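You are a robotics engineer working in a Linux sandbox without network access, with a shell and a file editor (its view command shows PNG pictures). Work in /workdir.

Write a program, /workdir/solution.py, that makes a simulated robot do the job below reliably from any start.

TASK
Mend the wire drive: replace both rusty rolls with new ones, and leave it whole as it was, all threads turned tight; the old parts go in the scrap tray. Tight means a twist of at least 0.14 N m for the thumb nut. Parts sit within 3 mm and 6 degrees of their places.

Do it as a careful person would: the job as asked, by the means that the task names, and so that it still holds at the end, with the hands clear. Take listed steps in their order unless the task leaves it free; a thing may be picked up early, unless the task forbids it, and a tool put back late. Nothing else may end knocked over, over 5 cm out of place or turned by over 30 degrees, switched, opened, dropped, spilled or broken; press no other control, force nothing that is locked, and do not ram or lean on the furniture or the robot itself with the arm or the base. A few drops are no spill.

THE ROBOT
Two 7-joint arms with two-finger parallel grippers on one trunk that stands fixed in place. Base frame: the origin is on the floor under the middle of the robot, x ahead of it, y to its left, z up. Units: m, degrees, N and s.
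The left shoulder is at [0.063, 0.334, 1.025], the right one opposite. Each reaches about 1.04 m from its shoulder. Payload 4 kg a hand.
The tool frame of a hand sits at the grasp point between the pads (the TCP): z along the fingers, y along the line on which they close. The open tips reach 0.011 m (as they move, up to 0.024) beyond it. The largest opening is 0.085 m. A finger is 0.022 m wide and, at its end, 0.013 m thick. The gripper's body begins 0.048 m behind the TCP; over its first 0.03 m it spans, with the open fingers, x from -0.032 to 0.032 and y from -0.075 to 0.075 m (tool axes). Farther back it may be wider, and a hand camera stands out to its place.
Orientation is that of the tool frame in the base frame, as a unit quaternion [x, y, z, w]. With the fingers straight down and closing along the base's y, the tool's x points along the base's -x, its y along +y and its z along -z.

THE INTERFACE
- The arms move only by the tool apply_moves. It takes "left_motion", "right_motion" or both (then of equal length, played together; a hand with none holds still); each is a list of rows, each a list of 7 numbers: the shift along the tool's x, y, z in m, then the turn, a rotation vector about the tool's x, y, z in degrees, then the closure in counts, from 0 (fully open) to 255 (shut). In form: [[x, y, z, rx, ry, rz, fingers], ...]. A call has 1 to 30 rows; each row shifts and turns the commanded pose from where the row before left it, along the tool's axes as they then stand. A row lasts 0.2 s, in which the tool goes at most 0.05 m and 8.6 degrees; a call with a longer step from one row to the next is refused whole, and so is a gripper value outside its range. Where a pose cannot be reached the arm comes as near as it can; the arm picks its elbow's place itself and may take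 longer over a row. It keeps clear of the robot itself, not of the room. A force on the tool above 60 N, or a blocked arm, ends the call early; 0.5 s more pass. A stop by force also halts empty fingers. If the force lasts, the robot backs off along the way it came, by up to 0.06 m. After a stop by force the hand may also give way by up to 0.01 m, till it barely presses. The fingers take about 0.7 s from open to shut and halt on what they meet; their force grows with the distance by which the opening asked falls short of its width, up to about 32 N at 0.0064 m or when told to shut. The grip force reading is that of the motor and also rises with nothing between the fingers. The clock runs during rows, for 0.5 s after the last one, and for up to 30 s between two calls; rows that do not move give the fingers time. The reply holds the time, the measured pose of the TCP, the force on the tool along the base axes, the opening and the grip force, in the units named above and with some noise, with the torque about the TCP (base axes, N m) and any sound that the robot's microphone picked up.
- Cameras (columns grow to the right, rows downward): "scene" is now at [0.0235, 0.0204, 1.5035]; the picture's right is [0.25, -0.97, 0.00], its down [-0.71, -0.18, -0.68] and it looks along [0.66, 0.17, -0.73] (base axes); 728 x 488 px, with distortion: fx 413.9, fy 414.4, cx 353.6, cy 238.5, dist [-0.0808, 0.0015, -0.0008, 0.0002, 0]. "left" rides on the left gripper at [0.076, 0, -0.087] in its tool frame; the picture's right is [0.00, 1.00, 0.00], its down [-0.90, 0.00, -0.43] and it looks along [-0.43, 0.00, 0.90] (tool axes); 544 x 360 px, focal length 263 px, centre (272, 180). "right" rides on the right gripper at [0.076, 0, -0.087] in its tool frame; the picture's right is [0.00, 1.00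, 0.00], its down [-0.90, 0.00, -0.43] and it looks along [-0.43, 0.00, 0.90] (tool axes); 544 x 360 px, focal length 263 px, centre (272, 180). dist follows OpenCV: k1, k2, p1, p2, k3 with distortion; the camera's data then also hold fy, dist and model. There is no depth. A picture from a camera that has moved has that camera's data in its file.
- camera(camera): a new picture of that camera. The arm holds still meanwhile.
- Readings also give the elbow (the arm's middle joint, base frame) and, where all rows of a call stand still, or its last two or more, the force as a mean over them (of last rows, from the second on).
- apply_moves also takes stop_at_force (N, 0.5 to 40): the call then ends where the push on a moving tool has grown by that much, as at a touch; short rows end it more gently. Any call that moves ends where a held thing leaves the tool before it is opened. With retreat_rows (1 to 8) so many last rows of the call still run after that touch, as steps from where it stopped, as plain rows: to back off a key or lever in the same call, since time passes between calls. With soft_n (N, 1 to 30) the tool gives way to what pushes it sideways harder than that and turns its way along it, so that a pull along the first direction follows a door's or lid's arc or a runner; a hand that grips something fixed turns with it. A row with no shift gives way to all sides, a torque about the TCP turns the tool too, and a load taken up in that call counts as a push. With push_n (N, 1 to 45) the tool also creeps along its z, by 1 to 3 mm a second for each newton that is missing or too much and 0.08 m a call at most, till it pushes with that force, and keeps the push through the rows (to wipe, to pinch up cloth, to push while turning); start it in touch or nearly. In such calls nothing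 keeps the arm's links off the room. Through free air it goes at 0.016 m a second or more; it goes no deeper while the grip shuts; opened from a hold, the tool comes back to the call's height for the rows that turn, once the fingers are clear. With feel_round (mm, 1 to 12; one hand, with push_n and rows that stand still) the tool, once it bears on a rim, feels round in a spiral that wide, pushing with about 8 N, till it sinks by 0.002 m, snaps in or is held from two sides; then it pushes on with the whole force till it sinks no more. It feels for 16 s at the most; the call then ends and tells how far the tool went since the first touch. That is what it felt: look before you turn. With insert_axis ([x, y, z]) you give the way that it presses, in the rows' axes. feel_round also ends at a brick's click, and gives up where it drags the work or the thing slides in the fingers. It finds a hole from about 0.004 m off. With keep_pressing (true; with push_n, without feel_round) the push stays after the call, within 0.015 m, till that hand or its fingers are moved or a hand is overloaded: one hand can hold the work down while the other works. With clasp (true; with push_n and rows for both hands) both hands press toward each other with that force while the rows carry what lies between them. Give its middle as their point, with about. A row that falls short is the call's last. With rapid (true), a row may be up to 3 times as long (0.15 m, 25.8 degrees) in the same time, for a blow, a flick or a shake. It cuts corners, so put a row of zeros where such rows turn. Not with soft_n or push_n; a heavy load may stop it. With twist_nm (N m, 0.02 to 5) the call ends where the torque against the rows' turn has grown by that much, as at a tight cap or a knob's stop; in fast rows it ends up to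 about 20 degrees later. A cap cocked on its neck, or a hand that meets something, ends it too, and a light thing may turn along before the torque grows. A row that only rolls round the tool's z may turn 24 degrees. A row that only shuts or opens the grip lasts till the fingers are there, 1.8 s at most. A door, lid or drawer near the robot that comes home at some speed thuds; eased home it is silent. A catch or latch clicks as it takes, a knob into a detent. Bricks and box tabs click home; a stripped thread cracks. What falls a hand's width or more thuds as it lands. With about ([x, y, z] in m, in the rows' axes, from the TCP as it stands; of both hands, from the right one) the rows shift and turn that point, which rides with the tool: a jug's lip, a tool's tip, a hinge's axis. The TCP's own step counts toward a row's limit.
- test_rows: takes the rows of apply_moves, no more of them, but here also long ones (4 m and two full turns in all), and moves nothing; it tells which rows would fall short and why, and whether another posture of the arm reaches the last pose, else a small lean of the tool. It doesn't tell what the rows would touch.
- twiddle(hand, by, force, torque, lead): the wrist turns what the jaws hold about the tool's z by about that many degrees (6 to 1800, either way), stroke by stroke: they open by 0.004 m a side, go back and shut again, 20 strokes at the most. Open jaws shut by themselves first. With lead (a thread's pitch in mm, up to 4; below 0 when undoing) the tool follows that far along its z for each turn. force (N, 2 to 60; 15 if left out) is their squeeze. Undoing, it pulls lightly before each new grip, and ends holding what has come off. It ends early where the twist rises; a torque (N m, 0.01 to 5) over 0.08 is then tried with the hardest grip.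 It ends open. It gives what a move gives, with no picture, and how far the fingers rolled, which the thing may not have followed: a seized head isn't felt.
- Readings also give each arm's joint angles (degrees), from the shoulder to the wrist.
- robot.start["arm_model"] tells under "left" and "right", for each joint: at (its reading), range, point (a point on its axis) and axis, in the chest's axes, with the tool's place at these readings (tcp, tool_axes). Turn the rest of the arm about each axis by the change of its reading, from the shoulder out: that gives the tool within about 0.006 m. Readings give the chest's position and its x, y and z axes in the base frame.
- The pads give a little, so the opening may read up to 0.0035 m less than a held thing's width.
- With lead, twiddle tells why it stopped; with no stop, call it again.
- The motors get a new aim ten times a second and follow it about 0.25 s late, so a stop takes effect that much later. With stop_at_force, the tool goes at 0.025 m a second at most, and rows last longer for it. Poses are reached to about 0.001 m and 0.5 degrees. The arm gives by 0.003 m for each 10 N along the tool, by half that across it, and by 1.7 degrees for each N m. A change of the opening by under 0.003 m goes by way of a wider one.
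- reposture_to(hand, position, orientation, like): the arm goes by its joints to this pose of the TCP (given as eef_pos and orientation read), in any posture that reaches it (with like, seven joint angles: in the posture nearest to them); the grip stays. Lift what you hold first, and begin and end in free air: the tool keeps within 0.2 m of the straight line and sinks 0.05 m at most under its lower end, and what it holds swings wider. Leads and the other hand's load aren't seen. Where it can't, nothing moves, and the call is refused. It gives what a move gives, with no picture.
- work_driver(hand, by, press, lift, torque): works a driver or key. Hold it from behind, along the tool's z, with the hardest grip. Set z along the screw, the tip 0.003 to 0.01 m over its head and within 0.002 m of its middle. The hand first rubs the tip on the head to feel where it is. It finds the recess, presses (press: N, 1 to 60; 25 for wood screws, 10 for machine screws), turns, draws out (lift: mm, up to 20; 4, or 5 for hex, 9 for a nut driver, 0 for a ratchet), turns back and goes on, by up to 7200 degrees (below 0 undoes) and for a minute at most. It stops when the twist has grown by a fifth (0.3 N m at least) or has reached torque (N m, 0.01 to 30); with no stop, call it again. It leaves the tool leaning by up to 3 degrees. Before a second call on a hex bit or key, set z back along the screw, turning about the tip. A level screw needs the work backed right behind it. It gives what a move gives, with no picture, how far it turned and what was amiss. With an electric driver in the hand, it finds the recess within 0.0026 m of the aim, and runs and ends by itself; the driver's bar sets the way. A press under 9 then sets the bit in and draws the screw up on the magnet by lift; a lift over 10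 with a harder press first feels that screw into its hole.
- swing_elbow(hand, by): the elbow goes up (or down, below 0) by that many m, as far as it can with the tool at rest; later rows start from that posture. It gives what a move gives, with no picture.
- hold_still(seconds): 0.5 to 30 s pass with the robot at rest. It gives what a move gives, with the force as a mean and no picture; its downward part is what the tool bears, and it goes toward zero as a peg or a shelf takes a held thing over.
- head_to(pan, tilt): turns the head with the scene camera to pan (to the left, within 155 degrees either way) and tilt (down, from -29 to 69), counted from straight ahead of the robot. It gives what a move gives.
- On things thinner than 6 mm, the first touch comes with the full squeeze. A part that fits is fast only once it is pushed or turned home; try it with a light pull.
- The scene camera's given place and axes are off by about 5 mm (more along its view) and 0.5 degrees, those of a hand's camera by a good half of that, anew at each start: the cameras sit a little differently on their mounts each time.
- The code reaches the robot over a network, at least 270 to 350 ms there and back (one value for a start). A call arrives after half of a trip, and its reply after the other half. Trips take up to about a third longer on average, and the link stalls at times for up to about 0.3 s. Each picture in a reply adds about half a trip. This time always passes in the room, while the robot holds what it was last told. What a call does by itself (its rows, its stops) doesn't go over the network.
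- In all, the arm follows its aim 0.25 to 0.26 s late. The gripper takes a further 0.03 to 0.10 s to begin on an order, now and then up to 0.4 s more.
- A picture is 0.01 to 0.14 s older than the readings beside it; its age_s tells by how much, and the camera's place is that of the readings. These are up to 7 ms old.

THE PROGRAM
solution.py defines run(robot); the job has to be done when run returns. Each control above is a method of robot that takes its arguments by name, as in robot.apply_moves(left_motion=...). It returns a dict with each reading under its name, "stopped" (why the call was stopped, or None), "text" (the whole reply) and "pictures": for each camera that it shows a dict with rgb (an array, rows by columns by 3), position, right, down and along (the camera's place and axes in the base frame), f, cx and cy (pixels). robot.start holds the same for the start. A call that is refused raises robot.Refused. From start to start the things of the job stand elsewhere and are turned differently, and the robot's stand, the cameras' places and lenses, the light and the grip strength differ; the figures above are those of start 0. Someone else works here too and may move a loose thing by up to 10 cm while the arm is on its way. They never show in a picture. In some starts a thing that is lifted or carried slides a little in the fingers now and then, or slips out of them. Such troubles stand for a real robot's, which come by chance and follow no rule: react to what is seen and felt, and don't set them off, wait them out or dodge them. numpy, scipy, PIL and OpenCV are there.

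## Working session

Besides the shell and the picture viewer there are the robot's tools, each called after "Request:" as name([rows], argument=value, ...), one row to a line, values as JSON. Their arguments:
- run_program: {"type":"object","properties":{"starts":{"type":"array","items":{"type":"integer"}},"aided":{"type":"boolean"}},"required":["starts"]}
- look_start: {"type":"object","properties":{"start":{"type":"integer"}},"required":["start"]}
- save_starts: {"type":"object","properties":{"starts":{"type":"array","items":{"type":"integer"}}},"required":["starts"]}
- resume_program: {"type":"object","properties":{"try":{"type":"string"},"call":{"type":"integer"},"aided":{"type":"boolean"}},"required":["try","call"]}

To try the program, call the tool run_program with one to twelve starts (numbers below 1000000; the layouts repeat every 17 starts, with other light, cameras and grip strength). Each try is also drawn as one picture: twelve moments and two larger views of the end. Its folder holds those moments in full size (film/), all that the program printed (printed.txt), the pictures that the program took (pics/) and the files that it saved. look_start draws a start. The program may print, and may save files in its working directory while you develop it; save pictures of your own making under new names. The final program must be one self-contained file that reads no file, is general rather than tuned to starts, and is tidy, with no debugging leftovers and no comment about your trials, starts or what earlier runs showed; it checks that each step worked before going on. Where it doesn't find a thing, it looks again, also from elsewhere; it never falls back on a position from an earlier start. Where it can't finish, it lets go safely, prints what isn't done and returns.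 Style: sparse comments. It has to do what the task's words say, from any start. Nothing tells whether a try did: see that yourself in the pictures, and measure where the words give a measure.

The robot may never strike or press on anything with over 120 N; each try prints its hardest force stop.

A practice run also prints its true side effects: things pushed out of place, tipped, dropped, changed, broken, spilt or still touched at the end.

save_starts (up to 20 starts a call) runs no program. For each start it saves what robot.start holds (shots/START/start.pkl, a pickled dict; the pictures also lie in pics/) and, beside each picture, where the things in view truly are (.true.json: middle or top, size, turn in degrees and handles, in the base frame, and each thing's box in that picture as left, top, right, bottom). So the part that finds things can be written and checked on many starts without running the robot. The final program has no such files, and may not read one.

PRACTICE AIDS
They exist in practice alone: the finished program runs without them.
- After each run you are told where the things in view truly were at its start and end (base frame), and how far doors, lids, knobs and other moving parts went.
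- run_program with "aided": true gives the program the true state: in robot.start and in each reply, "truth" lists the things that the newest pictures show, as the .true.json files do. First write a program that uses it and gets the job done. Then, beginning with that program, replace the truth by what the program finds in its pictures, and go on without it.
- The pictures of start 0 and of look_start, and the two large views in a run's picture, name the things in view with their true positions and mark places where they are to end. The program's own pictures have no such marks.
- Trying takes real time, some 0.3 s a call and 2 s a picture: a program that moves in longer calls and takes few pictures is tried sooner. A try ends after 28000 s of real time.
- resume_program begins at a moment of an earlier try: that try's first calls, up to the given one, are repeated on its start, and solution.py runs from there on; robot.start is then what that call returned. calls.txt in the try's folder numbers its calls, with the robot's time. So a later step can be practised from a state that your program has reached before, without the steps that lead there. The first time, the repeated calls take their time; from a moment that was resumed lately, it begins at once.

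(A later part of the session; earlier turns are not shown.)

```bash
            if arm.wrist > 168 or step > 2 and twist < 0.05:
                break
            arm.send(arm.roll(3))
        return False

    def inspect(self):
        arm = self.use(self.main)
        count = len(self.check_tray(arm))
        if count < 2:
            count = max(count, len(self.rolls_in_tray(self.look(arm, self.tray.p, 0.2, [self.snap(arm)]))))
        self.scrapped = self.scrapped[:count]
        for roll in self.rusty:
            if roll not in self.scrapped:
                self.scrap(roll)
        views = [self.look(arm, self.bench.point(0, 0, 0.08), 0.22)]
        for nut in self.nuts:
            if not self.is_seated(nut, nut.stud, views):
                raise Failure('a thumb nut is not in its place')

    def withdraw(self):
        self.free_hands()
        if self.active:
            self.look(self.active, self.bench.point(-0.12, 0), 0.36)


def run(robot):
    job = Job(robot)
    steps = job.steps()
    try:
        while steps:
            job.attempt(*steps[0][1:])
            print(f'Done: {steps.pop(0)[0]}.')
    except (Failure, robot.Refused) as trouble:
        print(f'Stopped: {trouble}. Not done: {"; ".join(step[0] for step in steps)}.')
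    try:
        job.withdraw()
    except (Again, Failure, robot.Refused) as trouble:
        print(f'The hand could not be drawn back: {trouble}.')
E
cat > parts/dbg.py <<'E'
# ---- development tracing ----
import json as _json, functools as _ft, builtins as _bi, traceback as _tb, time as _time
_log=open('log.txt','w',buffering=1); _S={'t':0,'truth':None,'n':0,'job':None}
np.set_printoptions(suppress=True,linewidth=200,legacy='1.25')
def _w(*a): _log.write('%6.1f '%_S['t']+' '.join(str(x) for x in a)+'\n')
def print(*a):
    _w('PRINT',*a)
    if not str(a[0]).startswith('Done'): _bi.print('%.0f'%_S['t'],*a)
def _b(p):
    j=_S['job']
    return (np.round(local(j.bench.pose,p)*1000,1) if j and j.bench else np.round(np.array(p)*1000,1)).tolist()
def _f(x):
    if isinstance(x,Pose): return '<%s tilt%.0f>'%(_b(x.p),min(tilt_of(x),180-tilt_of(x)) if abs(x.R[2,2])>2 else tilt_of(x))
    if isinstance(x,Fit): return 'Fit(%s s%.2f v%.2f)'%(_f(x.pose),x.score,x.seen)
    if isinstance(x,Thing): return x.kind.name
    if isinstance(x,Kind): return x.name
    if isinstance(x,Arm): return x.side
    if isinstance(x,View): return 'v%s'%getattr(x,'n','')
    if isinstance(x,np.ndarray): return str(_b(x)) if x.shape==(3,) else 'arr'
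    if isinstance(x,(list,tuple)): return '['+' '.join(_f(y) for y in x[:4])+']'
    if isinstance(x,float): return '%.4g'%x
    if isinstance(x,Workshop): return ''
    return str(x)[:30]
def _trace(owner,name):
    fn=getattr(owner,name) if owner else globals()[name]
    @_ft.wraps(fn)
    def g(*a,**k):
        t0=_time.process_time(); r=fn(*a,**k); dt=_time.process_time()-t0
        _w('  >',name,*[_f(x) for x in a],'->',_f(r),'cpu%.1f'%dt if dt>1 and not owner else ''); return r
    if owner: setattr(owner,name,g)
    else: globals()[name]=g
for _n in('find_drive','examine'): _trace(None,_n)
for _n in('plan_grasp','plan_release','guesses','settled','confirm'): _trace(Workshop,_n)
for _n in('is_seated','rolls_in_tray','holds_on','tighten'): _trace(Job,_n)
_trace(Bench,'find_tray'); _trace(Arm,'load')
_fit=fit
def fit(shape,start,views,spread,*a,**k):
    r=_fit(shape,start,views,spread,*a,**k)
    import sys
    who=sys._getframe(1).f_code.co_name
    if who in('measure','arm_for','scrap','is_seated'): _w('  > fit',who,_f(start),_f(r),np.round(r.pose.p,4),'mount',np.round(views[0].camera.mount*1000,1) if k.get('calibrate') else '')
    if who=='<lambda>': _S['rs']=max(_S.get('rs',0),r.score)
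    return r
_regard=Workshop.regard
def _reg(self,thing,view):
    _S['rs']=0; _regard(self,thing,view); o=''
    ts=[t for t in _S['truth'] or [] if t['name']==thing.kind.name]
    if ts:
        t=min(ts,key=lambda t:norm(np.array(t['centre'])-view.tool.p)); o='true %s tilt %s'%(np.round(local(view.tool,t['centre'])*1000,1),t['tilt'])
    _w('  > regard',thing.kind.name,np.round(thing.grip.p*1000,1),'askew %.1f'%angle(thing.grip.R[:,2],-EZ),'s%.2f'%_S['rs'],thing.sure,o)
Workshop.regard=_reg
_vinit=View.__init__
def _vi(self,*a,**k): _vinit(self,*a,**k); self.n=_S['n']
View.__init__=_vi
class _Robot:
    def __init__(s,r): s._r=r; s.start=r.start; s.Refused=r.Refused; s.views=[]
    def __getattr__(s,name):
        fn=getattr(s._r,name)
        def g(**k):
            _S['n']+=1
            r=fn(**k); _S['t']=r['time_s']
            side='left' if 'left_motion' in k else 'right' if 'right_motion' in k else k.get('hand') or k.get('camera')
            if side not in('left','right'): _w(_S['n'],name,k); return r
            R=Rotation.from_quat(r[side+'_orientation']).as_matrix(); q=r[side+'_joint angles']; o=''
            if name=='camera':
                _S['truth']=r.get('truth'); j=_S['job']
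                arm=[a for a in j.arms if a.side==side][0]
                s.views.append(dict(n=_S['n'],side=side,p=r[side+'_eef_pos'],q=r[side+'_orientation'],w=r[side+'_grip_width'],truth=r.get('truth'),mount=arm.camera.mount.tolist(),bench=[j.bench.pose.p.tolist(),j.bench.pose.R.tolist()]))
                _json.dump(s.views,open('views.json','w'))
                o='PIC '+' '.join('%s%s%s'%(t['name'].split()[0][:3],[round(x) for x in _b(t['centre'])],'t%d'%t['tilt'] if t['tilt'] else '') for t in r.get('truth') or [] if 'centre' in t and norm(np.array(t['centre'])-r[side+'_eef_pos'])<0.22)
            elif name=='apply_moves':
                rows=np.array(k[side+'_motion']); o='%dr rz%.0f g%d %s'%(len(rows),rows[:,5].sum(),rows[-1,6],{a:b for a,b in k.items() if 'motion' not in a} or '')
            _w(_S['n'],side[0],_b(r[side+'_eef_pos']),'ln%.1f'%angle(R[:,2],-EZ),'j3 %.0f j4 %.0f j7 %.0f eY%.0f'%(q[2],q[3],q[6],_b(r[side+'_elbow'])[1]),'w%.1f'%(r[side+'_grip_width']*1000),'F',r[side+'_force'],'Tz',r[side+'_ft_torque'][2],o,('STOP '+r['stopped']) if r['stopped'] else '',
               *[l for l in r['text'].split('\n') if not l.startswith(('left','right','chest','head','time','mean','pict','truth')) and len(l)<300 and name!='camera' and not (r['stopped'] and r['stopped'] in l)])
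            return r
        return g
_jinit=Job.__init__
def _ji(self,r): _jinit(self,r); _S['job']=self
Job.__init__=_ji
_run=run
def run(robot):
    try: _run(_Robot(robot))
    except Exception: _w(_tb.format_exc()); _bi.print(_tb.format_exc()[-900:])
    j=_S['job']
    if j.bench: cv2.imwrite('ground.png',np.clip(np.nan_to_num(j.heights(np.nan_to_num(j.ground,nan=0.1)))*2500,0,255).astype(np.uint8)[::-1,::-1])
    _bi.print('end %.0f s'%_S['t'])
E
cat > mk.py <<'E'
import sys
P=['p1_vision.py','p2_things.py','p3_seeing.py','p4_arm.py','p5_work.py','p6_job.py']
src='\n\n'.join(open('/workdir/parts/'+n).read() for n in P+[a+'.py' for a in sys.argv[1:]])
compile(src,'solution.py','exec'); open('/workdir/solution.py','w').write(src); print(len(src.split('\n')),'lines')
E
python3 mk.py dbg; grep -v "^left\|^right" runs/008_start6/printed.txt | grep -E "pull6|pull7|tight|turn6" | head -20; head -c 600 runs/008_start6/calls.txt
```

```text
1584 lines
# pull6 t105.4 [0.7042 0.1558 0.8575] F[0.5 -0.1 -5.2] mF[0.64 -0.41 -4.6] T[-0.05 0.0 0.02] w0.0261 j7 -148
# pull7 t118.7 [0.7038 0.1564 0.8646] F[-0.6 -0.1 -0.3] mF[-0.05 0.13 -0.05] T[-0.05 0.01 0.01] w0.0259 j7 -146
# pull6 t225.6 [0.7041 0.0837 0.8588] F[4.1 -4.0 -5.4] mF[4.52 -4.29 -5.48] T[-0.24 -0.07 -0.02] w0.0253 j7 -145
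# pull7 t239.3 [0.7042 0.0843 0.865] F[0.1 -2.4 0.8] mF[0.85 -2.2 -0.38] T[-0.07 -0.06 0.0] w0.026 j7 -147
# tight t604.1 [0.7042 0.1561 0.8525] F[-2.0 -0.2 0.2] mF[-2.24 -0.08 0.63] T[0.0 0.01 0.23] w0.025 j7 -22
# tight t605.6 [0.7042 0.1561 0.8525] F[-0.3 1.1 0.4] mF[-0.55 0.0 0.07] T[-0.04 0.01 0.22] w0.025 j7 -19
# tight t607.0 [0.7042 0.1562 0.8525] F[1.3 -2.3 -0.6] mF[0.79 -1.87 -0.12] T[-0.01 0.0 0.3] w0.025 j7 -16
# turn6 t737.6 [0.7041 0.084 0.8532] F[-0.3 -1.8 -0.8] T[0.01 0.01 -0.13] w0.0261 stopped in row 12 (left hand): the torque grew by the amount asked; cp is now the measured one j7 -34
# tight t740.7 [0.7041 0.084 0.8532] F[0.3 0.6 0.8] mF[-0.1 -0.2 0.25] T[-0.06 -0.01 0.17] w0.0261 j7 -32
# tight t742.2 [0.7041 0.084 0.8532] F[-0.3 -0.7 0.7] mF[-0.23 -0.57 -0.04] T[-0.08 -0.03 0.19] w0.0261 j7 -29
# tight t743.6 [0.7041 0.084 0.8532] F[-0.4 0.8 -0.2] mF[0.3 -0.05 0.27] T[-0.05 0.0 0.18] w0.0261 j7 -26
# tight t745.2 [0.704 0.0841 0.8532] F[2.4 0.3 -0.6] mF[2.54 -0.37 -0.04] T[-0.05 -0.04 0.19] w0.0261 j7 -23
# tight t746.6 [0.7037 0.084 0.8532] F[-1.1 0.0 0.4] mF[0.05 -0.22 0.69] T[0.0 0.01 0.15] w0.0258 j7 -20
# tight t748.1 [0.7038 0.084 0.8531] F[2.0 -2.9 -1.0] mF[1.01 -2.33 -0.03] T[0.08 -0.01 0.06] w0.0258 j7 -17
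# tight t749.5 [0.7039 0.084 0.8532] F[0.6 -1.1 0.1] mF[0.32 -0.99 0.21] T[0.0 -0.01 0.19] w0.0252 j7 -14
# tight t751.0 [0.7039 0.084 0.8531] F[0.4 -0.6 0.4] mF[0.27 -0.12 0.13] T[-0.01 -0.04 0.23] w0.0252 j7 -12
1 3.0 s apply_moves
2 17.5 s reposture_to
3 18.8 s apply_moves
4 20.0 s apply_moves
5 25.6 s apply_moves
6 31.6 s apply_moves
7 37.4 s apply_moves
8 43.3 s apply_moves
9 49.4 s apply_moves
10 55.4 s apply_moves
11 61.6 s apply_moves
12 67.9 s apply_moves
13 73.9 s apply_moves
14 80.0 s apply_moves
15 86.5 s apply_moves
16 92.3 s apply_moves
17 98.5 s apply_moves
18 105.4 s apply_moves
19 111.8 s apply_moves
20 118.7 s apply_moves
21 119.9 s apply_moves
22 121.0 s apply_moves
23 121.3 s camera
24 124.2 s apply_moves
25 125.7 s apply_moves
26 126.0 s camera
27 127.8 s apply_moves
28 129.0 s appl
```

```bash
cd /workdir && ls && wc -l parts/*.py && cat parts/p1_vision.py
```

```text
data.py
dev.py
lib0.py
mk.py
mont.py
ortho.py
parts
pics
runs
shots
solution.py
start0
tmp
   86 parts/dbg.py
  274 parts/p1_vision.py
   48 parts/p2_things.py
  170 parts/p3_seeing.py
  174 parts/p4_arm.py
  445 parts/p5_work.py
  374 parts/p6_job.py
 1571 total
"""Mends the wire drive: nuts and keeper bar off, rusty rolls to the scrap tray, new rolls on, all closed tight."""
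import math
from collections import namedtuple

import cv2
import numpy as np
from scipy.spatial.transform import Rotation

EX, EY, EZ = np.eye(3)
Pose = namedtuple('Pose', 'p R')


def rot(vector):
    return cv2.Rodrigues(np.asarray(vector, float))[0]


def turn(axis, degrees):
    return rot(np.asarray(axis, float) * math.radians(degrees))


def rotvec(R):
    return Rotation.from_matrix(R).as_rotvec()


def norm(v):
    return float(np.linalg.norm(v))


def unit(v):
    return np.asarray(v, float) / max(norm(v), 1e-12)


def angle(a, b):
    return math.degrees(math.atan2(norm(np.cross(a, b)), np.dot(a, b)))


def swing(a, b):
    """The smallest rotation that takes direction a to direction b."""
    axis = np.cross(a, b)
    return turn(unit(axis if norm(axis) > 1e-9 else np.cross(a, EX + 0.3 * EY)), angle(a, b))


def place(pose, points):
    return np.asarray(points) @ pose.R.T + pose.p


def local(pose, points):
    return (np.asarray(points) - pose.p) @ pose.R


def compose(a, b):
    return Pose(place(a, b.p), a.R @ b.R)


def relative(a, b):
    return Pose(local(a, b.p), a.R.T @ b.R)


# Shapes are lists of convex parts, sized in mm. A part's contrast weighs RGB so that its inside stands out
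# by 1 or more; a face (+1 or -1) marks a flat figure on that side of the thing.

Part = namedtuple('Part', 'points contrast face')
LIGHT = np.array([1, 1, 1]) / 3
BLUE = np.array([-0.5, -0.5, 1])
RED = np.array([1, -1, 0])


def prism(outline, z0, z1):
    return np.array([[x, y, z] for z in {z0, z1} for x, y in outline]) / 1000


def disc(radius, z0, z1, x=0, y=0, sides=32):
    a = np.arange(sides) * 2 * math.pi / sides
    return prism(np.c_[x + radius * np.cos(a), y + radius * np.sin(a)], z0, z1)


def box(x0, x1, y0, y1, z0, z1):
    return prism([(x0, y0), (x1, y0), (x1, y1), (x0, y1)], z0, z1)


def strip(a, b, width, z0, z1):
    a, b = np.array(a, float), np.array(b, float)
    side = unit([a[1] - b[1], b[0] - a[0]]) * width / 2
    return prism([a + side, b + side, b - side, a - side], z0, z1)


def finger_tip(width):
    return math.sqrt(0.0575 ** 2 - (width / 2 - 0.0055) ** 2) - 0.033


def finger_boxes(width):
    """Pad, follower and coupler of both fingers, in the tool frame."""
    y, tip = width * 500, finger_tip(width) * 1000
    one = [(-11, 11, y, y + 13.5, tip - 38, tip), (-14, 14, y + 6, y + 20, tip - 45, tip - 24),
           (-16, 16, y + 6, y + 35, tip - 58, tip - 35), (-19, 19, y + 10, 77, -92, -30)]
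    return one + [(x0, x1, -y1, -y0, z0, z1) for x0, x1, y0, y1, z0, z1 in one]


class Camera:
    """What is learnt about a camera: how it sits on its mount, and its colour balance."""

    def __init__(self, name):
        self.name = name
        self.mount = np.zeros(6)
        self.gain = np.ones(3)


class View:
    def __init__(self, picture, camera, tool=None, width=None):
        self.camera, self.tool = camera, tool
        rgb = np.asarray(picture['rgb'], np.float32)[:, :, :3]
        bench = rgb[(rgb[..., 1] > 1.08 * rgb[..., ::2].max(2)) & (rgb[..., 1] > 35) & (rgb[..., 1] < 245)]
        if len(bench) > 4000:
            tone = np.median(bench / bench[:, 1:2], 0) * np.percentile(bench[:, 1], 65)
            camera.gain = np.array([109, 140, 119]) / tone
        self.rgb = cv2.GaussianBlur(rgb * camera.gain.astype(np.float32), (0, 0), 0.6)
        self.size = np.array(rgb.shape[1::-1])
        axes = np.array([picture['right'], picture['down'], picture['along']], float).T
        self.given = Pose(np.array(picture['position'], float), Rotation.from_matrix(axes).as_matrix())
        self.f = np.array([picture['f'], picture.get('fy', picture['f'])], float)
        self.centre = np.array([picture['cx'], picture['cy']], float)
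        self.k = np.array(picture.get('dist', [0, 0])[:2], float)
        self.hidden = np.zeros(rgb.shape[:2], np.uint8)
        if tool is not None:
            for b in finger_boxes(width):
                self.cover(self.hidden, place(tool, box(*b)), 2)

    def pose(self, mount=None):
        mount = self.camera.mount if mount is None else mount
        return compose(self.given, Pose(mount[:3], rot(mount[3:])))

    def project(self, points, mount=None):
        q = local(self.pose(mount), points)
        xy = q[..., :2] / np.maximum(q[..., 2:], 0.005)
        r2 = np.minimum((xy ** 2).sum(-1, keepdims=True), 2)
        return xy * (1 + self.k[0] * r2 + self.k[1] * r2 ** 2) * self.f + self.centre

    def on_plane(self, pixels, z):
        """Where the rays through these pixels meet the level plane at height z."""
        xy = seen = (np.asarray(pixels, float) - self.centre) / self.f
        for _ in range(4):
            r2 = (xy ** 2).sum(-1, keepdims=True)
            xy = seen / (1 + self.k[0] * r2 + self.k[1] * r2 ** 2)
        eye = self.pose()
        ray = np.concatenate([xy, np.ones_like(xy[..., :1])], -1) @ eye.R.T
        return eye.p + ray * (z - eye.p[2]) / np.minimum(ray[..., 2:], -0.05)

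    def cover(self, mask, points, margin):
        hull = cv2.convexHull(np.round(np.clip(self.project(points), -4000, 4000)).astype(np.int32))
        cv2.fillConvexPoly(mask, hull, 1)
        if margin:
            cv2.polylines(mask, [hull], True, 1, 2 * margin)

    def sees(self, pixels, hidden=None):
        hidden = self.hidden if hidden is None else hidden
        inside = ((pixels > 2) & (pixels < self.size - 3)).all(-1)
        at = np.round(np.clip(pixels, 0, self.size - 1)).astype(int)
        return inside & (hidden[at[..., 1], at[..., 0]] == 0)

    def sample(self, pixels):
        pixels = pixels.astype(np.float32)
        return cv2.remap(self.rgb, pixels[..., 0], pixels[..., 1], cv2.INTER_LINEAR, borderMode=cv2.BORDER_REPLICATE)


def colour(rgb, name):
    r, g, b = np.moveaxis(rgb + 4, -1, 0)
    warm, cold = np.log(r / g), np.log(b / g)
    if name == 'green':
        return (warm < -0.13) & (warm > -0.5) & (cold < -0.06) & (g > 28)
    if name == 'blue':
        return (cold > 0.13) & (cold - warm > 0.25) & (b > 35)
    if name == 'yellow':
        return (cold < -0.42) & (warm > -0.05) & (warm < 0.42) & (warm < -0.55 * cold) & (r > 50)
    if name == 'red':
        return (warm > 0.35) & (cold > -0.33 * warm) & (r > 35)
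    if name == 'rust':
        return (warm > 0.12) & (cold < -0.33 * warm) & (cold > -1.5 * warm) & (r > 24) & (r < 190)
    if name == 'black':
        return (g < 92) & (abs(warm) < 0.13) & (abs(cold) < 0.13) | (g < 30)
    if name == 'white':
        return (g > 150) & (abs(warm) < 0.13) & (abs(cold) < 0.25)
    return (abs(warm) < 0.13) & (abs(cold) < 0.13) & (g > 45)


def blobs(view, name, least):
    """The pixels of each patch of this colour."""
    mask = (colour(view.rgb, name) & (view.hidden == 0)).astype(np.uint8)
    mask = cv2.morphologyEx(mask, cv2.MORPH_CLOSE, np.ones((3, 3), np.uint8))
    count, labels, stats, _ = cv2.connectedComponentsWithStats(mask)
    return [np.argwhere(labels == i)[:, ::-1].astype(float) for i in range(1, count) if stats[i, 4] >= least]


def outline(shape, pose, view):
    """Points along the visible edges of a shape: their place on it, normal in the picture, contrast and part."""
    hidden = view.hidden.copy()
    eye = local(pose, view.pose().p)
    side = 1 if eye[2] > 0 else -1
    found, total = [], 0
    for index in sorted(range(len(shape)), key=lambda i: -(side * shape[i].points[:, 2]).max() - 1e-5 * abs(shape[i].face)):
        points, contrast, face = shape[index]
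        if face and face * (eye[2] - points[0, 2]) < 0.2 * norm(eye):
            continue
        if contrast is not None:
            pixels = np.clip(view.project(place(pose, points)), -1500, 1500)
            a = cv2.convexHull(pixels.astype(np.float32), returnPoints=False)[:, 0]
            b = np.roll(a, -1)
            edge = pixels[b] - pixels[a]
            length = np.hypot(*edge.T) + 1e-9
            ends = np.cumsum(length)
            count = int(np.clip(ends[-1] / 2.5, 12, 160))
            along = (np.arange(count) + 0.5) * ends[-1] / count
            i = np.searchsorted(ends, along)
            t = (1 - (ends[i] - along) / length[i])[:, None]
            spots = points[a[i]] * (1 - t) + points[b[i]] * t
            normals = edge[i][:, ::-1] * [1, -1] / length[i, None]
            keep = view.sees(view.project(place(pose, spots)), hidden)
            found.append(np.c_[spots, normals, np.tile([*contrast, index], (count, 1))][keep])
            total += count
        if not face:
            view.cover(hidden, place(pose, points), 1)
    rows = np.vstack(found) if found else np.zeros((0, 9))
    return rows[:, :3], rows[:, 3:5], rows[:, 5:8], rows[:, 8].astype(int), total


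def find_edges(view, pixels, normals, contrast, radius):
    """Offset along each normal of the best edge, and its strength."""
    t = np.arange(-radius - 1.5, radius + 1.51, 0.5)
    profile = view.sample(pixels[:, None] + normals[:, None] * t[:, None])
    value = np.einsum('ntc,nc->nt', profile, contrast)
    step = value[:, :-4] - value[:, 4:]
    t = t[2:-2]
    best = 1 + np.argmax((step * (1 - 0.5 * (t / (radius + 1)) ** 2))[:, 1:-1], 1)
    rows = np.arange(len(best))
    for _ in range(2):
        best = np.clip(best + np.argmax([step[rows, best + k] for k in (-1, 0, 1)], 0) - 1, 1, len(t) - 2)
    a, b, c = (step[rows, best + k] for k in (-1, 0, 1))
    peak = (b >= a) & (b >= c)
    return t[best] + 0.25 * (a - c) / np.minimum(a - 2 * b + c, -1e-6) * peak, np.where(peak, np.maximum(b, 0), 0)


Fit = namedtuple('Fit', 'pose score seen')


def fit(shape, start, views, spread, radii=(6, 4, 2, 2), calibrate=False, axes=np.eye(3)):
    """Moves a shape till its edges lie on those in the views. spread: how far it may be off, along and about axes."""
    camera = views[0].camera
    x = np.r_[np.zeros(6), camera.mount] if calibrate else np.zeros(6)
    sigma = np.r_[spread, [0.003] * 3, [0.006] * 3][:len(x)]
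    posed = lambda x: Pose(start.p + axes @ x[:3], rot(axes @ x[3:6]) @ start.R)
    score = seen = 0
    for radius in radii:
        J, error, strength, total = [], [], [], 0
        for view in views:
            spots, normals, contrast, _, count = outline(shape, posed(x), view)
            total += count
            if len(spots):
                pixels = lambda x: view.project(place(posed(x), spots), x[6:] if calibrate else None)
                now = pixels(x)
                offset, step = find_edges(view, now, normals, contrast, radius)
                J.append(np.stack([((pixels(x + d) - now) * normals).sum(1) / 1e-5 for d in np.eye(len(x)) * 1e-5], 1))
                error.append(offset)
                strength.append(step)
        if sum(map(len, error)) < 12:
            return Fit(start, 0, 0)
        J, error, strength = np.vstack(J), np.concatenate(error), np.minimum(np.concatenate(strength), 1)
        d = np.zeros(len(x))
        for scale in (radius, radius / 2, radius / 4, radius / 5):
            w = 2 * strength ** 2 / (1 + ((error - J @ d) / scale) ** 2) ** 2
            d = np.linalg.solve(J.T * w @ J + np.diag(sigma ** -2.0), J.T * w @ error - x / sigma ** 2)
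        x = x + d
        if calibrate:
            camera.mount = x[6:].copy()
        score, seen = np.mean(strength * np.exp(-((error - J @ d) / 0.9) ** 2)), len(error) / total
    return Fit(posed(x), float(score), seen)
```

```bash
cd /workdir && cat parts/p2_things.py parts/p3_seeing.py
```

```text
# The drive and its parts. The bench frame lies on the table between the studs: x to the rear, y to the left.

WARM = np.array([1, 0, -1])
STUDS = (0.036, -0.036)
PLATE, GEAR, SHAFT, STUD_TIP = 0.054, 0.063, 0.083, 0.092

HOUSING = [Part(box(-40, 84, -95, 95, 48, 53.5), RED / 14, 0), Part(box(86, 135, -83, 65, 20, 53.6), None, 0)]
for s in (1, -1):
    HOUSING += [Part(disc(4.6, 77.1, 77.1, 71.2, 42.2 * s, 12), -LIGHT / 40, 1),
                Part(disc(15, 64, 76, 71.2, 42.2 * s), None, 0),
                Part(disc(7, 60, 72, 45, 81 * s), None, 0),
                Part(strip((44.7, 80.4 * s), (74.8, 45 * s), 10.8, 60, 63.4), RED / 40, 0),
                Part(box(13, 29, 60 * s, 108 * s, 58, 77), None, 0)]

# Footprints in mm with their heights.
SOLIDS = [(-40, 84, -95, 95, 54), (84, 136, -85, 67, 64), (55, 88, -59, 59, 78), (37, 76, 45, 89, 71),
          (37, 76, -89, -45, 71), (17, 27, -13, 13, 72), (17, 25, 60, 106, 73), (17, 25, -106, -60, 73),
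          (13, 29, 80, 96, 77), (13, 29, -96, -80, 77), (10, 34, 85, 115, 7), (10, 34, -115, -85, 7)]

# radius and half: half sizes across and along the axis; seat: height of the middle when mounted.
Kind = namedtuple('Kind', 'name colour shape radius half seat')
NUT = Kind('thumb nut', 'black',
           [Part(disc(12.5, -2.3, 8.7), -LIGHT / 25, 0), Part(disc(3.4, 8.9, 8.9), -LIGHT / 12, 1),
            Part(disc(7, -9, -3), -BLUE / 15, 0), Part(disc(3.4, -9, -9), -LIGHT / 20, -1)], 0.013, 0.009, 0.093)
BAR = Kind('keeper bar', 'yellow',
           [Part(box(-48, 48, -10, 10, -4, 4), -BLUE / 35, 0), Part(box(-48, 48, -10, 10, 4, 4), -BLUE / 35, 1)]
           + [Part(disc(5.7, 4, 4, x), -EX / 30, 1) for x in (-36, 36)], 0.01, 0.004, 0.079)
NEW = Kind('new roll', 'blue',
           [Part(disc(20, -6, 6), None, 0), Part(disc(17, 6, 6), BLUE / 20, 1), Part(disc(10.6, 6, 6), -BLUE / 20, 1),
            Part(disc(6, 6, 6), -LIGHT / 25, 1)], 0.02, 0.006, 0.069)
RUSTY = Kind('rusty roll', 'rust',
             [Part(disc(19.9, -6, 6), -LIGHT / 20, 0), Part(disc(17, 6, 6), -WARM / 7, 1),
              Part(disc(10.6, 6, 6), WARM / 7, 1), Part(disc(6, 6, 6), -LIGHT / 15, 1)], 0.02, 0.006, 0.069)
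TRAY = [Part(np.vstack([disc(7, 0, 30, 58 * a, 48 * b, 16) for a in (1, -1) for b in (1, -1)]), RED / 25, 0)]


def shifted(shape, pose):
    return [Part(place(pose, points), contrast, face) for points, contrast, face in shape]


def seat(kind, y):
    """Where a part sits when mounted, in the bench frame."""
    return Pose(np.array([0, y, kind.seat]), turn(EZ, 90))


WORN_DRIVE = HOUSING + [Part(box(-10.1, 10.1, -48.5, 48.5, 79, 83), -BLUE / 40, 0)]
for y in STUDS:
    WORN_DRIVE += shifted(NUT.shape[:1], seat(NUT, y)) + [Part(disc(19.8, 63, 75, 0, y * 1000), RED / 14, 0)]
def find_drive(view):
    """The bench frame as one view shows it, or None."""
    marks = {'yellow': [(0, y, 82) for y in (-16, 0, 16)],
             'black': [(0, y, 99) for y in (-36, 36)],
             'red': [(x, y * s, 63) for x, y in ((53, 70), (58, 64)) for s in (1, -1)],
             'grey': [(x, y * s, 54) for x, y in ((-30, 82), (-10, 82), (-31, 0), (52, 12), (74, 82)) for s in (1, -1)],
             'green': [(x, y * s, 0) for x, y in ((-85, 20), (-85, 90), (-20, 135), (60, 140)) for s in (1, -1)]}
    masks = {name: cv2.GaussianBlur(colour(view.rgb, name).astype(np.float32), (0, 0), 1.2) for name in marks}
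    turns = np.array([turn(EZ, a) for a in range(0, 360, 5)])
    guesses = []
    for blob in sorted(blobs(view, 'yellow', 25), key=len)[-25:]:
        heights = np.arange(0.6, min(1.0, view.pose().p[2] - 0.15), 0.015)
        origins = np.array([view.on_plane(blob.mean(0), z + 0.081) - EZ * 0.081 for z in heights])
        score = 1
        for name, points in marks.items():
            pixels = view.project(origins[:, None, None] + np.einsum('aij,nj->ani', turns, np.array(points) / 1000))
            at = np.round(np.clip(pixels, 0, view.size - 1)).astype(int)
            score = score * (0.1 + (masks[name][at[..., 1], at[..., 0]] * view.sees(pixels)).mean(-1))
        for z in np.argsort(-score.max(1))[:2]:
            guesses.append((score[z].max(), Pose(origins[z], turns[score[z].argmax()])))
    guesses = [pose for score, pose in sorted(guesses, key=lambda g: -g[0])[:4] if score > 0.04]
    fits = [fit(WORN_DRIVE, pose, [view], [0.03, 0.03, 0.03, 1e-4, 1e-4, 0.1], (6, 5, 4, 3, 2, 2)) for pose in guesses]
    best = max(fits, key=lambda f: f.score * f.seen, default=None)
    return best.pose if best and best.score > 0.35 else None


class Bench:
    """The bench frame, with a grid over the table for maps of what stands on it."""
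    CELL = 0.002
    CORNER = np.array([-0.32, -0.52])

    def __init__(self, pose):
        self.pose = pose
        self.z = pose.p[2]
        self.xy = np.stack(np.meshgrid(np.arange(300), np.arange(500), indexing='ij'), -1) * self.CELL + self.CORNER
        self.drive = np.zeros(self.xy.shape[:2], np.float32)
        for x0, x1, y0, y1, height in SOLIDS:
            self.paint(self.drive, place(pose, box(x0, x1, y0, y1, 0, 0)), height / 1000)
        for y in STUDS:
            for radius, height in ((17, GEAR), (5, STUD_TIP)):
                self.paint(self.drive, place(pose, disc(radius, 0, 0, 0, y * 1000)), height)

    def point(self, x, y, z=0.0):
        return place(self.pose, [x, y, z])

    def points(self, z):
        return place(self.pose, np.dstack([self.xy, np.full(self.drive.shape, z)]))

    def cells(self, points):
        at = np.round((local(self.pose, points)[..., :2] - self.CORNER) / self.CELL).astype(int)
        return np.clip(at, 0, np.array(self.drive.shape) - 1)

    def read(self, grid, points):
        at = self.cells(points)
        return grid[at[..., 0], at[..., 1]]

    def footprint(self, points):
        mask = np.zeros(self.drive.shape, np.uint8)
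        cv2.fillConvexPoly(mask, cv2.convexHull(self.cells(points)[:, ::-1].astype(np.int32)), 1)
        return mask > 0

    def paint(self, grid, points, height):
        inside = self.footprint(points)
        grid[inside] = np.maximum(grid[inside], height)

    def flatten(self, view, z, hidden=None):
        """The view laid onto the grid at a height, and the cells that it shows."""
        pixels = view.project(self.points(z))
        return view.sample(pixels), view.sees(pixels, hidden)

    def ground(self, views, ignore=()):
        """Likely height of each cell, judged by its colour; nan where no view shows it."""
        heights = np.full(self.drive.shape, np.nan, np.float32)
        for view in views:
            hidden = view.hidden.copy()
            for points in [place(self.pose, box(*s[:4], 0, s[4])) for s in SOLIDS] + list(ignore):
                view.cover(hidden, points, 2)
            rgb, shown = self.flatten(view, 0, hidden)
            guess = np.select([colour(rgb, name) for name in ('green', 'white', 'blue', 'red')], [0, 0.012, 0.014, 0.03], 0.05)
            heights = np.fmin(heights, np.where(shown, guess, np.nan).astype(np.float32))
        known = np.nan_to_num(heights, nan=0.05)
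        return np.where(np.isnan(heights), np.nan, np.minimum(known, np.maximum(shrink_thin(known, 5), 0.014)))

    def candidates(self, kind, view):
        """Rough poses of all that looks like a thing of this kind."""
        found = []
        for level in (0, PLATE):
            z = level + 2 * kind.half
            rgb, shown = self.flatten(view, z)
            mask = (colour(rgb, kind.colour) & shown).astype(np.float32)
            yaws = np.arange(0, 180, 10) if kind is BAR else [0]
            scores = np.array([match(mask, shown, kind, yaw) for yaw in yaws])
            score = scores.max(0) * ((grow(self.drive, 9) >= PLATE) if level else (self.drive < PLATE))
            for _ in range(4):
                i, j = np.unravel_index(score.argmax(), score.shape)
                if score[i, j] < 0.3:
                    break
                R = self.pose.R @ turn(EZ, yaws[scores[:, i, j].argmax()])
                found.append(Pose(self.point(*self.xy[i, j], z - kind.half), R))
                score[np.hypot(*(self.xy - self.xy[i, j]).T).T < (0.05 if kind is BAR else 1.6 * kind.radius)] = 0
        return found

    def find_tray(self, views):
        fits = []
        for view in views:
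            rgb, shown = self.flatten(view, 0.02)
            mask = (colour(rgb, 'red') & shown & (self.drive == 0)).astype(np.uint8)
            count, labels, stats, _ = cv2.connectedComponentsWithStats(shrink_thin(mask, 3))
            if count < 2 or stats[1:, 4].max() < 1000:
                continue
            centre, _, yaw = cv2.minAreaRect(self.xy[labels == 1 + stats[1:, 4].argmax()].astype(np.float32))
            fits += [fit(TRAY, Pose(self.point(*centre), self.pose.R @ turn(EZ, yaw + a)), views,
                         [0.03, 0.03, 1e-4, 1e-4, 1e-4, 0.3], (16, 12, 8, 5, 3, 2)) for a in (0, 90)]
        best = max(fits, key=lambda f: f.score, default=None)
        return best.pose if best and best.score > 0.4 and best.seen > 0.4 else None


def grow(grid, cells):
    return cv2.dilate(grid, cv2.getStructuringElement(cv2.MORPH_ELLIPSE, (cells, cells)))


def shrink_thin(grid, cells):
    return cv2.morphologyEx(grid, cv2.MORPH_OPEN, cv2.getStructuringElement(cv2.MORPH_ELLIPSE, (cells, cells)))


def match(mask, shown, kind, yaw):
    """For each cell: how much of a thing's face there has its colour, less how much of its surroundings has."""
    span = 30 if kind is BAR else 15
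    x, y = np.mgrid[-span:span + 1, -span:span + 1] * 2.0
    if kind is BAR:
        c, s = math.cos(math.radians(yaw)), math.sin(math.radians(yaw))
        out = np.maximum(abs(c * x + s * y) - 48, abs(c * y - s * x) - 10)
    else:
        out = np.hypot(x, y) - kind.radius * 1000
    face = (out < -4) & (out > -9) if kind is NEW else (out < -1) & (out > -13)
    means = []
    for region in (face, (out > 3) & (out < 9)):
        kernel = (region / region.sum()).astype(np.float32)
        means.append(cv2.filter2D(mask, -1, kernel) / np.maximum(cv2.filter2D(shown.astype(np.float32), -1, kernel), 0.6))
    return means[0] - means[1]


def tilt_of(pose):
    return angle(pose.R[:, 2], EZ)


def filled(kind, pose, views):
    """The share of a thing's face that has its colour."""
    if kind is BAR:
        face = box(-20, 20, -6, 6, 4, 4)
    else:
        face = disc(9, 2, 2, sides=12) if kind is NUT else disc(13.8 if kind is NEW else 18.3, 6, 6, sides=12)
    hits = []
    for view in views:
        pixels = view.project(place(pose, face))
        hits += list(colour(view.sample(pixels[None]), kind.colour)[0][view.sees(pixels)])
    return np.mean(hits) if hits else 0


def examine(kind, guess, views, thorough=False):
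    """The pose of a thing near a guess. Thorough: also tried from all the ways it might lie."""
    starts = [guess]
    if thorough:
        leans = (40, 90, 135) if kind is NUT else (30,)
        starts += [Pose(guess.p, turn(turn(EZ, a) @ EX, lean) @ swing(guess.R[:, 2], EZ) @ guess.R)
                   for lean in leans for a in range(0, 360, 60)]
        starts += [Pose(guess.p, turn(EX, a)) for a in (0, 180) if kind is NUT]
    fits = [fit(kind.shape, start, views, [0.01, 0.01, 0.01, 0.3, 0.3, 0.3], (8, 6, 4, 3, 2, 2)) for start in starts]
    best = max(fits, key=lambda f: f.score)
    return best._replace(score=best.score * min(1, 0.3 + 1.4 * filled(kind, best.pose, views)) * min(1, best.seen / 0.3))
```

```bash
cd /workdir && cat parts/p4_arm.py parts/dbg.py mk.py
```

```text
    """A step did not work out and is to be tried anew."""


class Failure(Exception):
    """The job cannot go on."""


def raised(pose, height):
    return Pose(pose.p + EZ * height, pose.R)


def downward(yaw, lean=0):
    return turn(EZ, yaw) @ np.diag([-1.0, 1, -1]) @ turn(EY, lean)


def lattice(bounds, spacing):
    """Points over the surface of a box."""
    low, high = np.array(bounds[::2]), np.array(bounds[1::2])
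    axes = [np.linspace(a, b, math.ceil((b - a) / spacing) + 1) for a, b in zip(low, high)]
    points = np.stack(np.meshgrid(*axes), -1).reshape(-1, 3)
    return points[(np.isclose(points, low) | np.isclose(points, high)).any(1)] / 1000


HAND = np.vstack([lattice(b, 13) for b in ((-32, 32, -42, 42, -97, -48), (-40, 40, -40, 40, -190, -97),
                                          (-58, -32, -19, 19, -120, -82), (38, 98, -22, 22, -115, -80),
                                          (38, 85, -45, 45, -175, -125))])
HAND_CAMERA = np.array([0.076, 0, -0.087])
LINE_OF_SIGHT = unit([-0.25, 0, 0.97])
STILL = [0] * 6


def gripper_points(*widths):
    """Points on the pads, and on all the rest of the hand, over these openings."""
    boxes = [finger_boxes(w) for w in widths]
    pads = [lattice(b[i], 5.5) for b in boxes for i in (0, 4)]
    links = [lattice(b[i], 10) for b in boxes[:1] for i in (1, 2, 3, 5, 6, 7)]
    return np.vstack(pads), np.vstack(links + [HAND])


class Arm:
    def __init__(self, robot, side, readings):
        self.robot, self.side, self.readings = robot, side, readings
        model = robot.start['arm_model'][side]
        chest = Pose(np.array(readings['chest position']), np.array(readings['chest axes']).T)
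        self.home, self.limits = np.array(model['at']), np.array(model['range'])
        self.pivots = place(chest, model['point'])
        self.axes = np.array([unit(chest.R @ a) for a in model['axis']])
        self.home_tool = compose(chest, Pose(np.array(model['tcp']), np.array(model['tool_axes']).T))
        self.shoulder = self.pivots[1]
        self.camera = Camera(side)
        self.calibrated = False
        self.closure = 0
        self.held = None

    def reading(self, name):
        return np.array(self.readings[f'{self.side}_{name}'], float)

    @property
    def pose(self):
        return Pose(self.reading('eef_pos'), Rotation.from_quat(self.reading('orientation')).as_matrix())

    @property
    def width(self):
        return float(self.reading('grip_width'))

    @property
    def wrist(self):
        return self.reading('joint angles')[6]

    def distance(self, point):
        return norm((point - self.shoulder)[:2])

    def forward(self, joints):
        link, pivots, axes = Pose(np.zeros(3), np.eye(3)), [], []
        for pivot, axis, by in zip(self.pivots, self.axes, joints - self.home):
            pivots.append(place(link, pivot))
            axes.append(link.R @ axis)
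            R = turn(axis, by)
            link = compose(link, Pose(pivot - R @ pivot, R))
        return compose(link, self.home_tool), np.array(pivots), np.array(axes)

    def solve(self, goal):
        """Joint angles for a tool pose with the elbow up, and by how much they miss it."""
        dx, dy, _ = goal.p - 0.3 * goal.R[:, 2] - self.shoulder
        joints = np.array([math.degrees(math.atan2(dy, dx)) * self.axes[0, 2], 45, 0, 70, 0, 65, 0])
        for _ in range(25):
            tool, pivots, axes = self.forward(joints)
            error = np.r_[goal.p - tool.p, 0.3 * rotvec(goal.R @ tool.R.T), -0.05 * math.radians(joints[2])]
            if norm(error) < 3e-4:
                break
            J = np.vstack([np.cross(axes, tool.p - pivots).T, 0.3 * axes.T, 0.05 * np.eye(7)[2]])
            step = np.linalg.solve(J.T @ J + 1e-4 * np.eye(7), J.T @ error)
            joints = joints + np.degrees(step / max(1, abs(step[:6]).max() / 0.5))
            joints[:6] = np.clip(joints[:6], self.limits[:6, 0] + 4, self.limits[:6, 1] - 4)
            joints[6] = (joints[6] + 180) % 360 - 180
        return joints, norm(error[:6])

    def call(self, name, **arguments):
        reply = getattr(self.robot, name)(**arguments)
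        self.readings.update(reply)
        if self.held and self.width < self.held.width - 0.004:
            thing, self.held = self.held, None
            thing.pose, thing.stud = compose(self.pose, thing.grip), None
            raise Again(f'the {thing.kind.name} slipped out')
        return reply

    def send(self, steps, **options):
        """Plays steps of six numbers with the fingers as last set; tells whether they were cut short."""
        rows = [[*map(float, step), self.closure] for step in steps]
        for i in range(0, len(rows), 30):
            if self.call('apply_moves', **{self.side + '_motion': rows[i:i + 30]}, **options)['stopped']:
                return True
        return False

    def steps(self, poses):
        steps, last = [], self.pose
        for pose in poses:
            shift, spin = local(last, pose.p), np.degrees(rotvec(last.R.T @ pose.R))
            count = max(1, math.ceil(norm(shift) / 0.035), math.ceil(norm(spin) / 8.3))
            steps += [[*turn(spin, i / count).T @ shift / count, *spin / count] for i in range(count)]
            last = pose
        return steps

    def path(self, goal):
        """Poses from here to the goal, with the wrist going the way that stays within its range."""
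        start = self.pose
        lean = rotvec(swing(start.R[:, 2], goal.R[:, 2]))
        rest = (rot(lean) @ start.R).T @ goal.R
        roll = math.degrees(math.atan2(rest[1, 0], rest[0, 0]))
        here = self.wrist + (self.solve(start)[0][6] - self.wrist + 180) % 360 - 180
        roll += 360 * round((self.solve(goal)[0][6] - here - roll) / 360)
        count = math.ceil(max(1, norm(goal.p - start.p) / 0.025, math.hypot(roll, math.degrees(norm(lean))) / 8))
        return [Pose(start.p + t * (goal.p - start.p), rot(lean * t) @ start.R @ turn(EZ, roll * t))
                for t in np.arange(1, count + 1) / count]

    def move(self, goal, **options):
        return self.send(self.steps([goal]), **options)

    def shift(self, by, **options):
        return self.move(Pose(self.pose.p + by, self.pose.R), **options)

    def nudge(self, goal, gain):
        now = self.pose
        return self.steps([Pose(now.p + gain * (goal.p - now.p), now.R @ rot(gain * rotvec(now.R.T @ goal.R)))])

    def settle(self, goal, within=0.0004):
        for gain in (1, 0.8, 0.8, 0.7, 0.7):
            error = goal.p - self.pose.p
            if norm(error[:2]) < within and abs(error[2]) < 0.0015:
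                break
            if self.send(self.nudge(goal, gain), stop_at_force=6):
                break

    def roll(self, degrees, sink=0.0, pace=22.5):
        count = max(1, math.ceil(abs(degrees) / pace))
        return [[0, 0, sink / count, 0, 0, degrees / count]] * count

    def set_fingers(self, width):
        self.closure = int(np.clip(round(255 * (1 - width / 0.0852)), 0, 255))

    def fingers(self, width):
        if width:
            self.held = None
        self.set_fingers(width)
        self.send([STILL])

    def load(self, samples=1):
        """Force along and torque about the tool's z, at rest."""
        values = []
        for _ in range(samples):
            self.send([STILL] * 2)
            values.append([self.reading(name) @ self.pose.R[:, 2] for name in ('force', 'ft_torque')])
        return np.mean(values, 0)
# ---- development tracing ----
import json as _json, functools as _ft, builtins as _bi, traceback as _tb, time as _time
_log=open('log.txt','w',buffering=1); _S={'t':0,'truth':None,'n':0,'job':None}
np.set_printoptions(suppress=True,linewidth=200,legacy='1.25')
def _w(*a): _log.write('%6.1f '%_S['t']+' '.join(str(x) for x in a)+'\n')
def print(*a):
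    _w('PRINT',*a)
    if not str(a[0]).startswith('Done'): _bi.print('%.0f'%_S['t'],*a)
def _b(p):
    j=_S['job']
    return (np.round(local(j.bench.pose,p)*1000,1) if j and j.bench else np.round(np.array(p)*1000,1)).tolist()
def _f(x):
    if isinstance(x,Pose): return '<%s tilt%.0f>'%(_b(x.p),min(tilt_of(x),180-tilt_of(x)) if abs(x.R[2,2])>2 else tilt_of(x))
    if isinstance(x,Fit): return 'Fit(%s s%.2f v%.2f)'%(_f(x.pose),x.score,x.seen)
    if isinstance(x,Thing): return x.kind.name
    if isinstance(x,Kind): return x.name
    if isinstance(x,Arm): return x.side
    if isinstance(x,View): return 'v%s'%getattr(x,'n','')
    if isinstance(x,np.ndarray): return str(_b(x)) if x.shape==(3,) else 'arr'
    if isinstance(x,(list,tuple)): return '['+' '.join(_f(y) for y in x[:4])+']'
    if isinstance(x,float): return '%.4g'%x
    if isinstance(x,Workshop): return ''
    return str(x)[:30]
def _trace(owner,name):
    fn=getattr(owner,name) if owner else globals()[name]
    @_ft.wraps(fn)
    def g(*a,**k):
        t0=_time.process_time(); r=fn(*a,**k); dt=_time.process_time()-t0
        _w('  >',name,*[_f(x) for x in a],'->',_f(r),'cpu%.1f'%dt if dt>1 and not owner else ''); return r
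    if owner: setattr(owner,name,g)
    else: globals()[name]=g
for _n in('find_drive','examine'): _trace(None,_n)
for _n in('plan_grasp','plan_release','guesses','settled','confirm'): _trace(Workshop,_n)
for _n in('is_seated','rolls_in_tray','holds_on','tighten'): _trace(Job,_n)
_trace(Bench,'find_tray'); _trace(Arm,'load')
_fit=fit
def fit(shape,start,views,spread,*a,**k):
    r=_fit(shape,start,views,spread,*a,**k)
    import sys
    who=sys._getframe(1).f_code.co_name
    if who in('measure','arm_for','scrap','is_seated'): _w('  > fit',who,_f(start),_f(r),np.round(r.pose.p,4),'mount',np.round(views[0].camera.mount*1000,1) if k.get('calibrate') else '')
    if who=='<lambda>': _S['rs']=max(_S.get('rs',0),r.score)
    return r
_regard=Workshop.regard
def _reg(self,thing,view):
    _S['rs']=0; _regard(self,thing,view); o=''
    ts=[t for t in _S['truth'] or [] if t['name']==thing.kind.name]
    if ts:
        t=min(ts,key=lambda t:norm(np.array(t['centre'])-view.tool.p)); o='true %s tilt %s'%(np.round(local(view.tool,t['centre'])*1000,1),t['tilt'])
    _w('  > regard',thing.kind.name,np.round(thing.grip.p*1000,1),'askew %.1f'%angle(thing.grip.R[:,2],-EZ),'s%.2f'%_S['rs'],thing.sure,o)
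Workshop.regard=_reg
_vinit=View.__init__
def _vi(self,*a,**k): _vinit(self,*a,**k); self.n=_S['n']
View.__init__=_vi
class _Robot:
    def __init__(s,r): s._r=r; s.start=r.start; s.Refused=r.Refused; s.views=[]
    def __getattr__(s,name):
        fn=getattr(s._r,name)
        def g(**k):
            _S['n']+=1
            r=fn(**k); _S['t']=r['time_s']
            side='left' if 'left_motion' in k else 'right' if 'right_motion' in k else k.get('hand') or k.get('camera')
            if side not in('left','right'): _w(_S['n'],name,k); return r
            R=Rotation.from_quat(r[side+'_orientation']).as_matrix(); q=r[side+'_joint angles']; o=''
            if name=='camera':
                _S['truth']=r.get('truth'); j=_S['job']
                arm=[a for a in j.arms if a.side==side][0]
                s.views.append(dict(n=_S['n'],side=side,p=r[side+'_eef_pos'],q=r[side+'_orientation'],w=r[side+'_grip_width'],truth=r.get('truth'),mount=arm.camera.mount.tolist(),bench=[j.bench.pose.p.tolist(),j.bench.pose.R.tolist()]))
                _json.dump(s.views,open('views.json','w'))
                o='PIC '+' '.join('%s%s%s'%(t['name'].split()[0][:3],[round(x) for x in _b(t['centre'])],'t%d'%t['tilt'] if t['tilt'] else '') for t in r.get('truth') or [] if 'centre' in t and norm(np.array(t['centre'])-r[side+'_eef_pos'])<0.22)
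            elif name=='apply_moves':
                rows=np.array(k[side+'_motion']); o='%dr rz%.0f g%d %s'%(len(rows),rows[:,5].sum(),rows[-1,6],{a:b for a,b in k.items() if 'motion' not in a} or '')
            _w(_S['n'],side[0],_b(r[side+'_eef_pos']),'ln%.1f'%angle(R[:,2],-EZ),'j3 %.0f j4 %.0f j7 %.0f eY%.0f'%(q[2],q[3],q[6],_b(r[side+'_elbow'])[1]),'w%.1f'%(r[side+'_grip_width']*1000),'F',r[side+'_force'],'Tz',r[side+'_ft_torque'][2],o,('STOP '+r['stopped']) if r['stopped'] else '',
               *[l for l in r['text'].split('\n') if not l.startswith(('left','right','chest','head','time','mean','pict','truth')) and len(l)<300 and name!='camera' and not (r['stopped'] and r['stopped'] in l)])
            return r
        return g
_jinit=Job.__init__
def _ji(self,r): _jinit(self,r); _S['job']=self
Job.__init__=_ji
_run=run
def run(robot):
    try: _run(_Robot(robot))
    except Exception: _w(_tb.format_exc()); _bi.print(_tb.format_exc()[-900:])
    j=_S['job']
    if j.bench: cv2.imwrite('ground.png',np.clip(np.nan_to_num(j.heights(np.nan_to_num(j.ground,nan=0.1)))*2500,0,255).astype(np.uint8)[::-1,::-1])
    _bi.print('end %.0f s'%_S['t'])
import sys
P=['p1_vision.py','p2_things.py','p3_seeing.py','p4_arm.py','p5_work.py','p6_job.py']
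src='\n\n'.join(open('/workdir/parts/'+n).read() for n in P+[a+'.py' for a in sys.argv[1:]])
compile(src,'solution.py','exec'); open('/workdir/solution.py','w').write(src); print(len(src.split('\n')),'lines')
```

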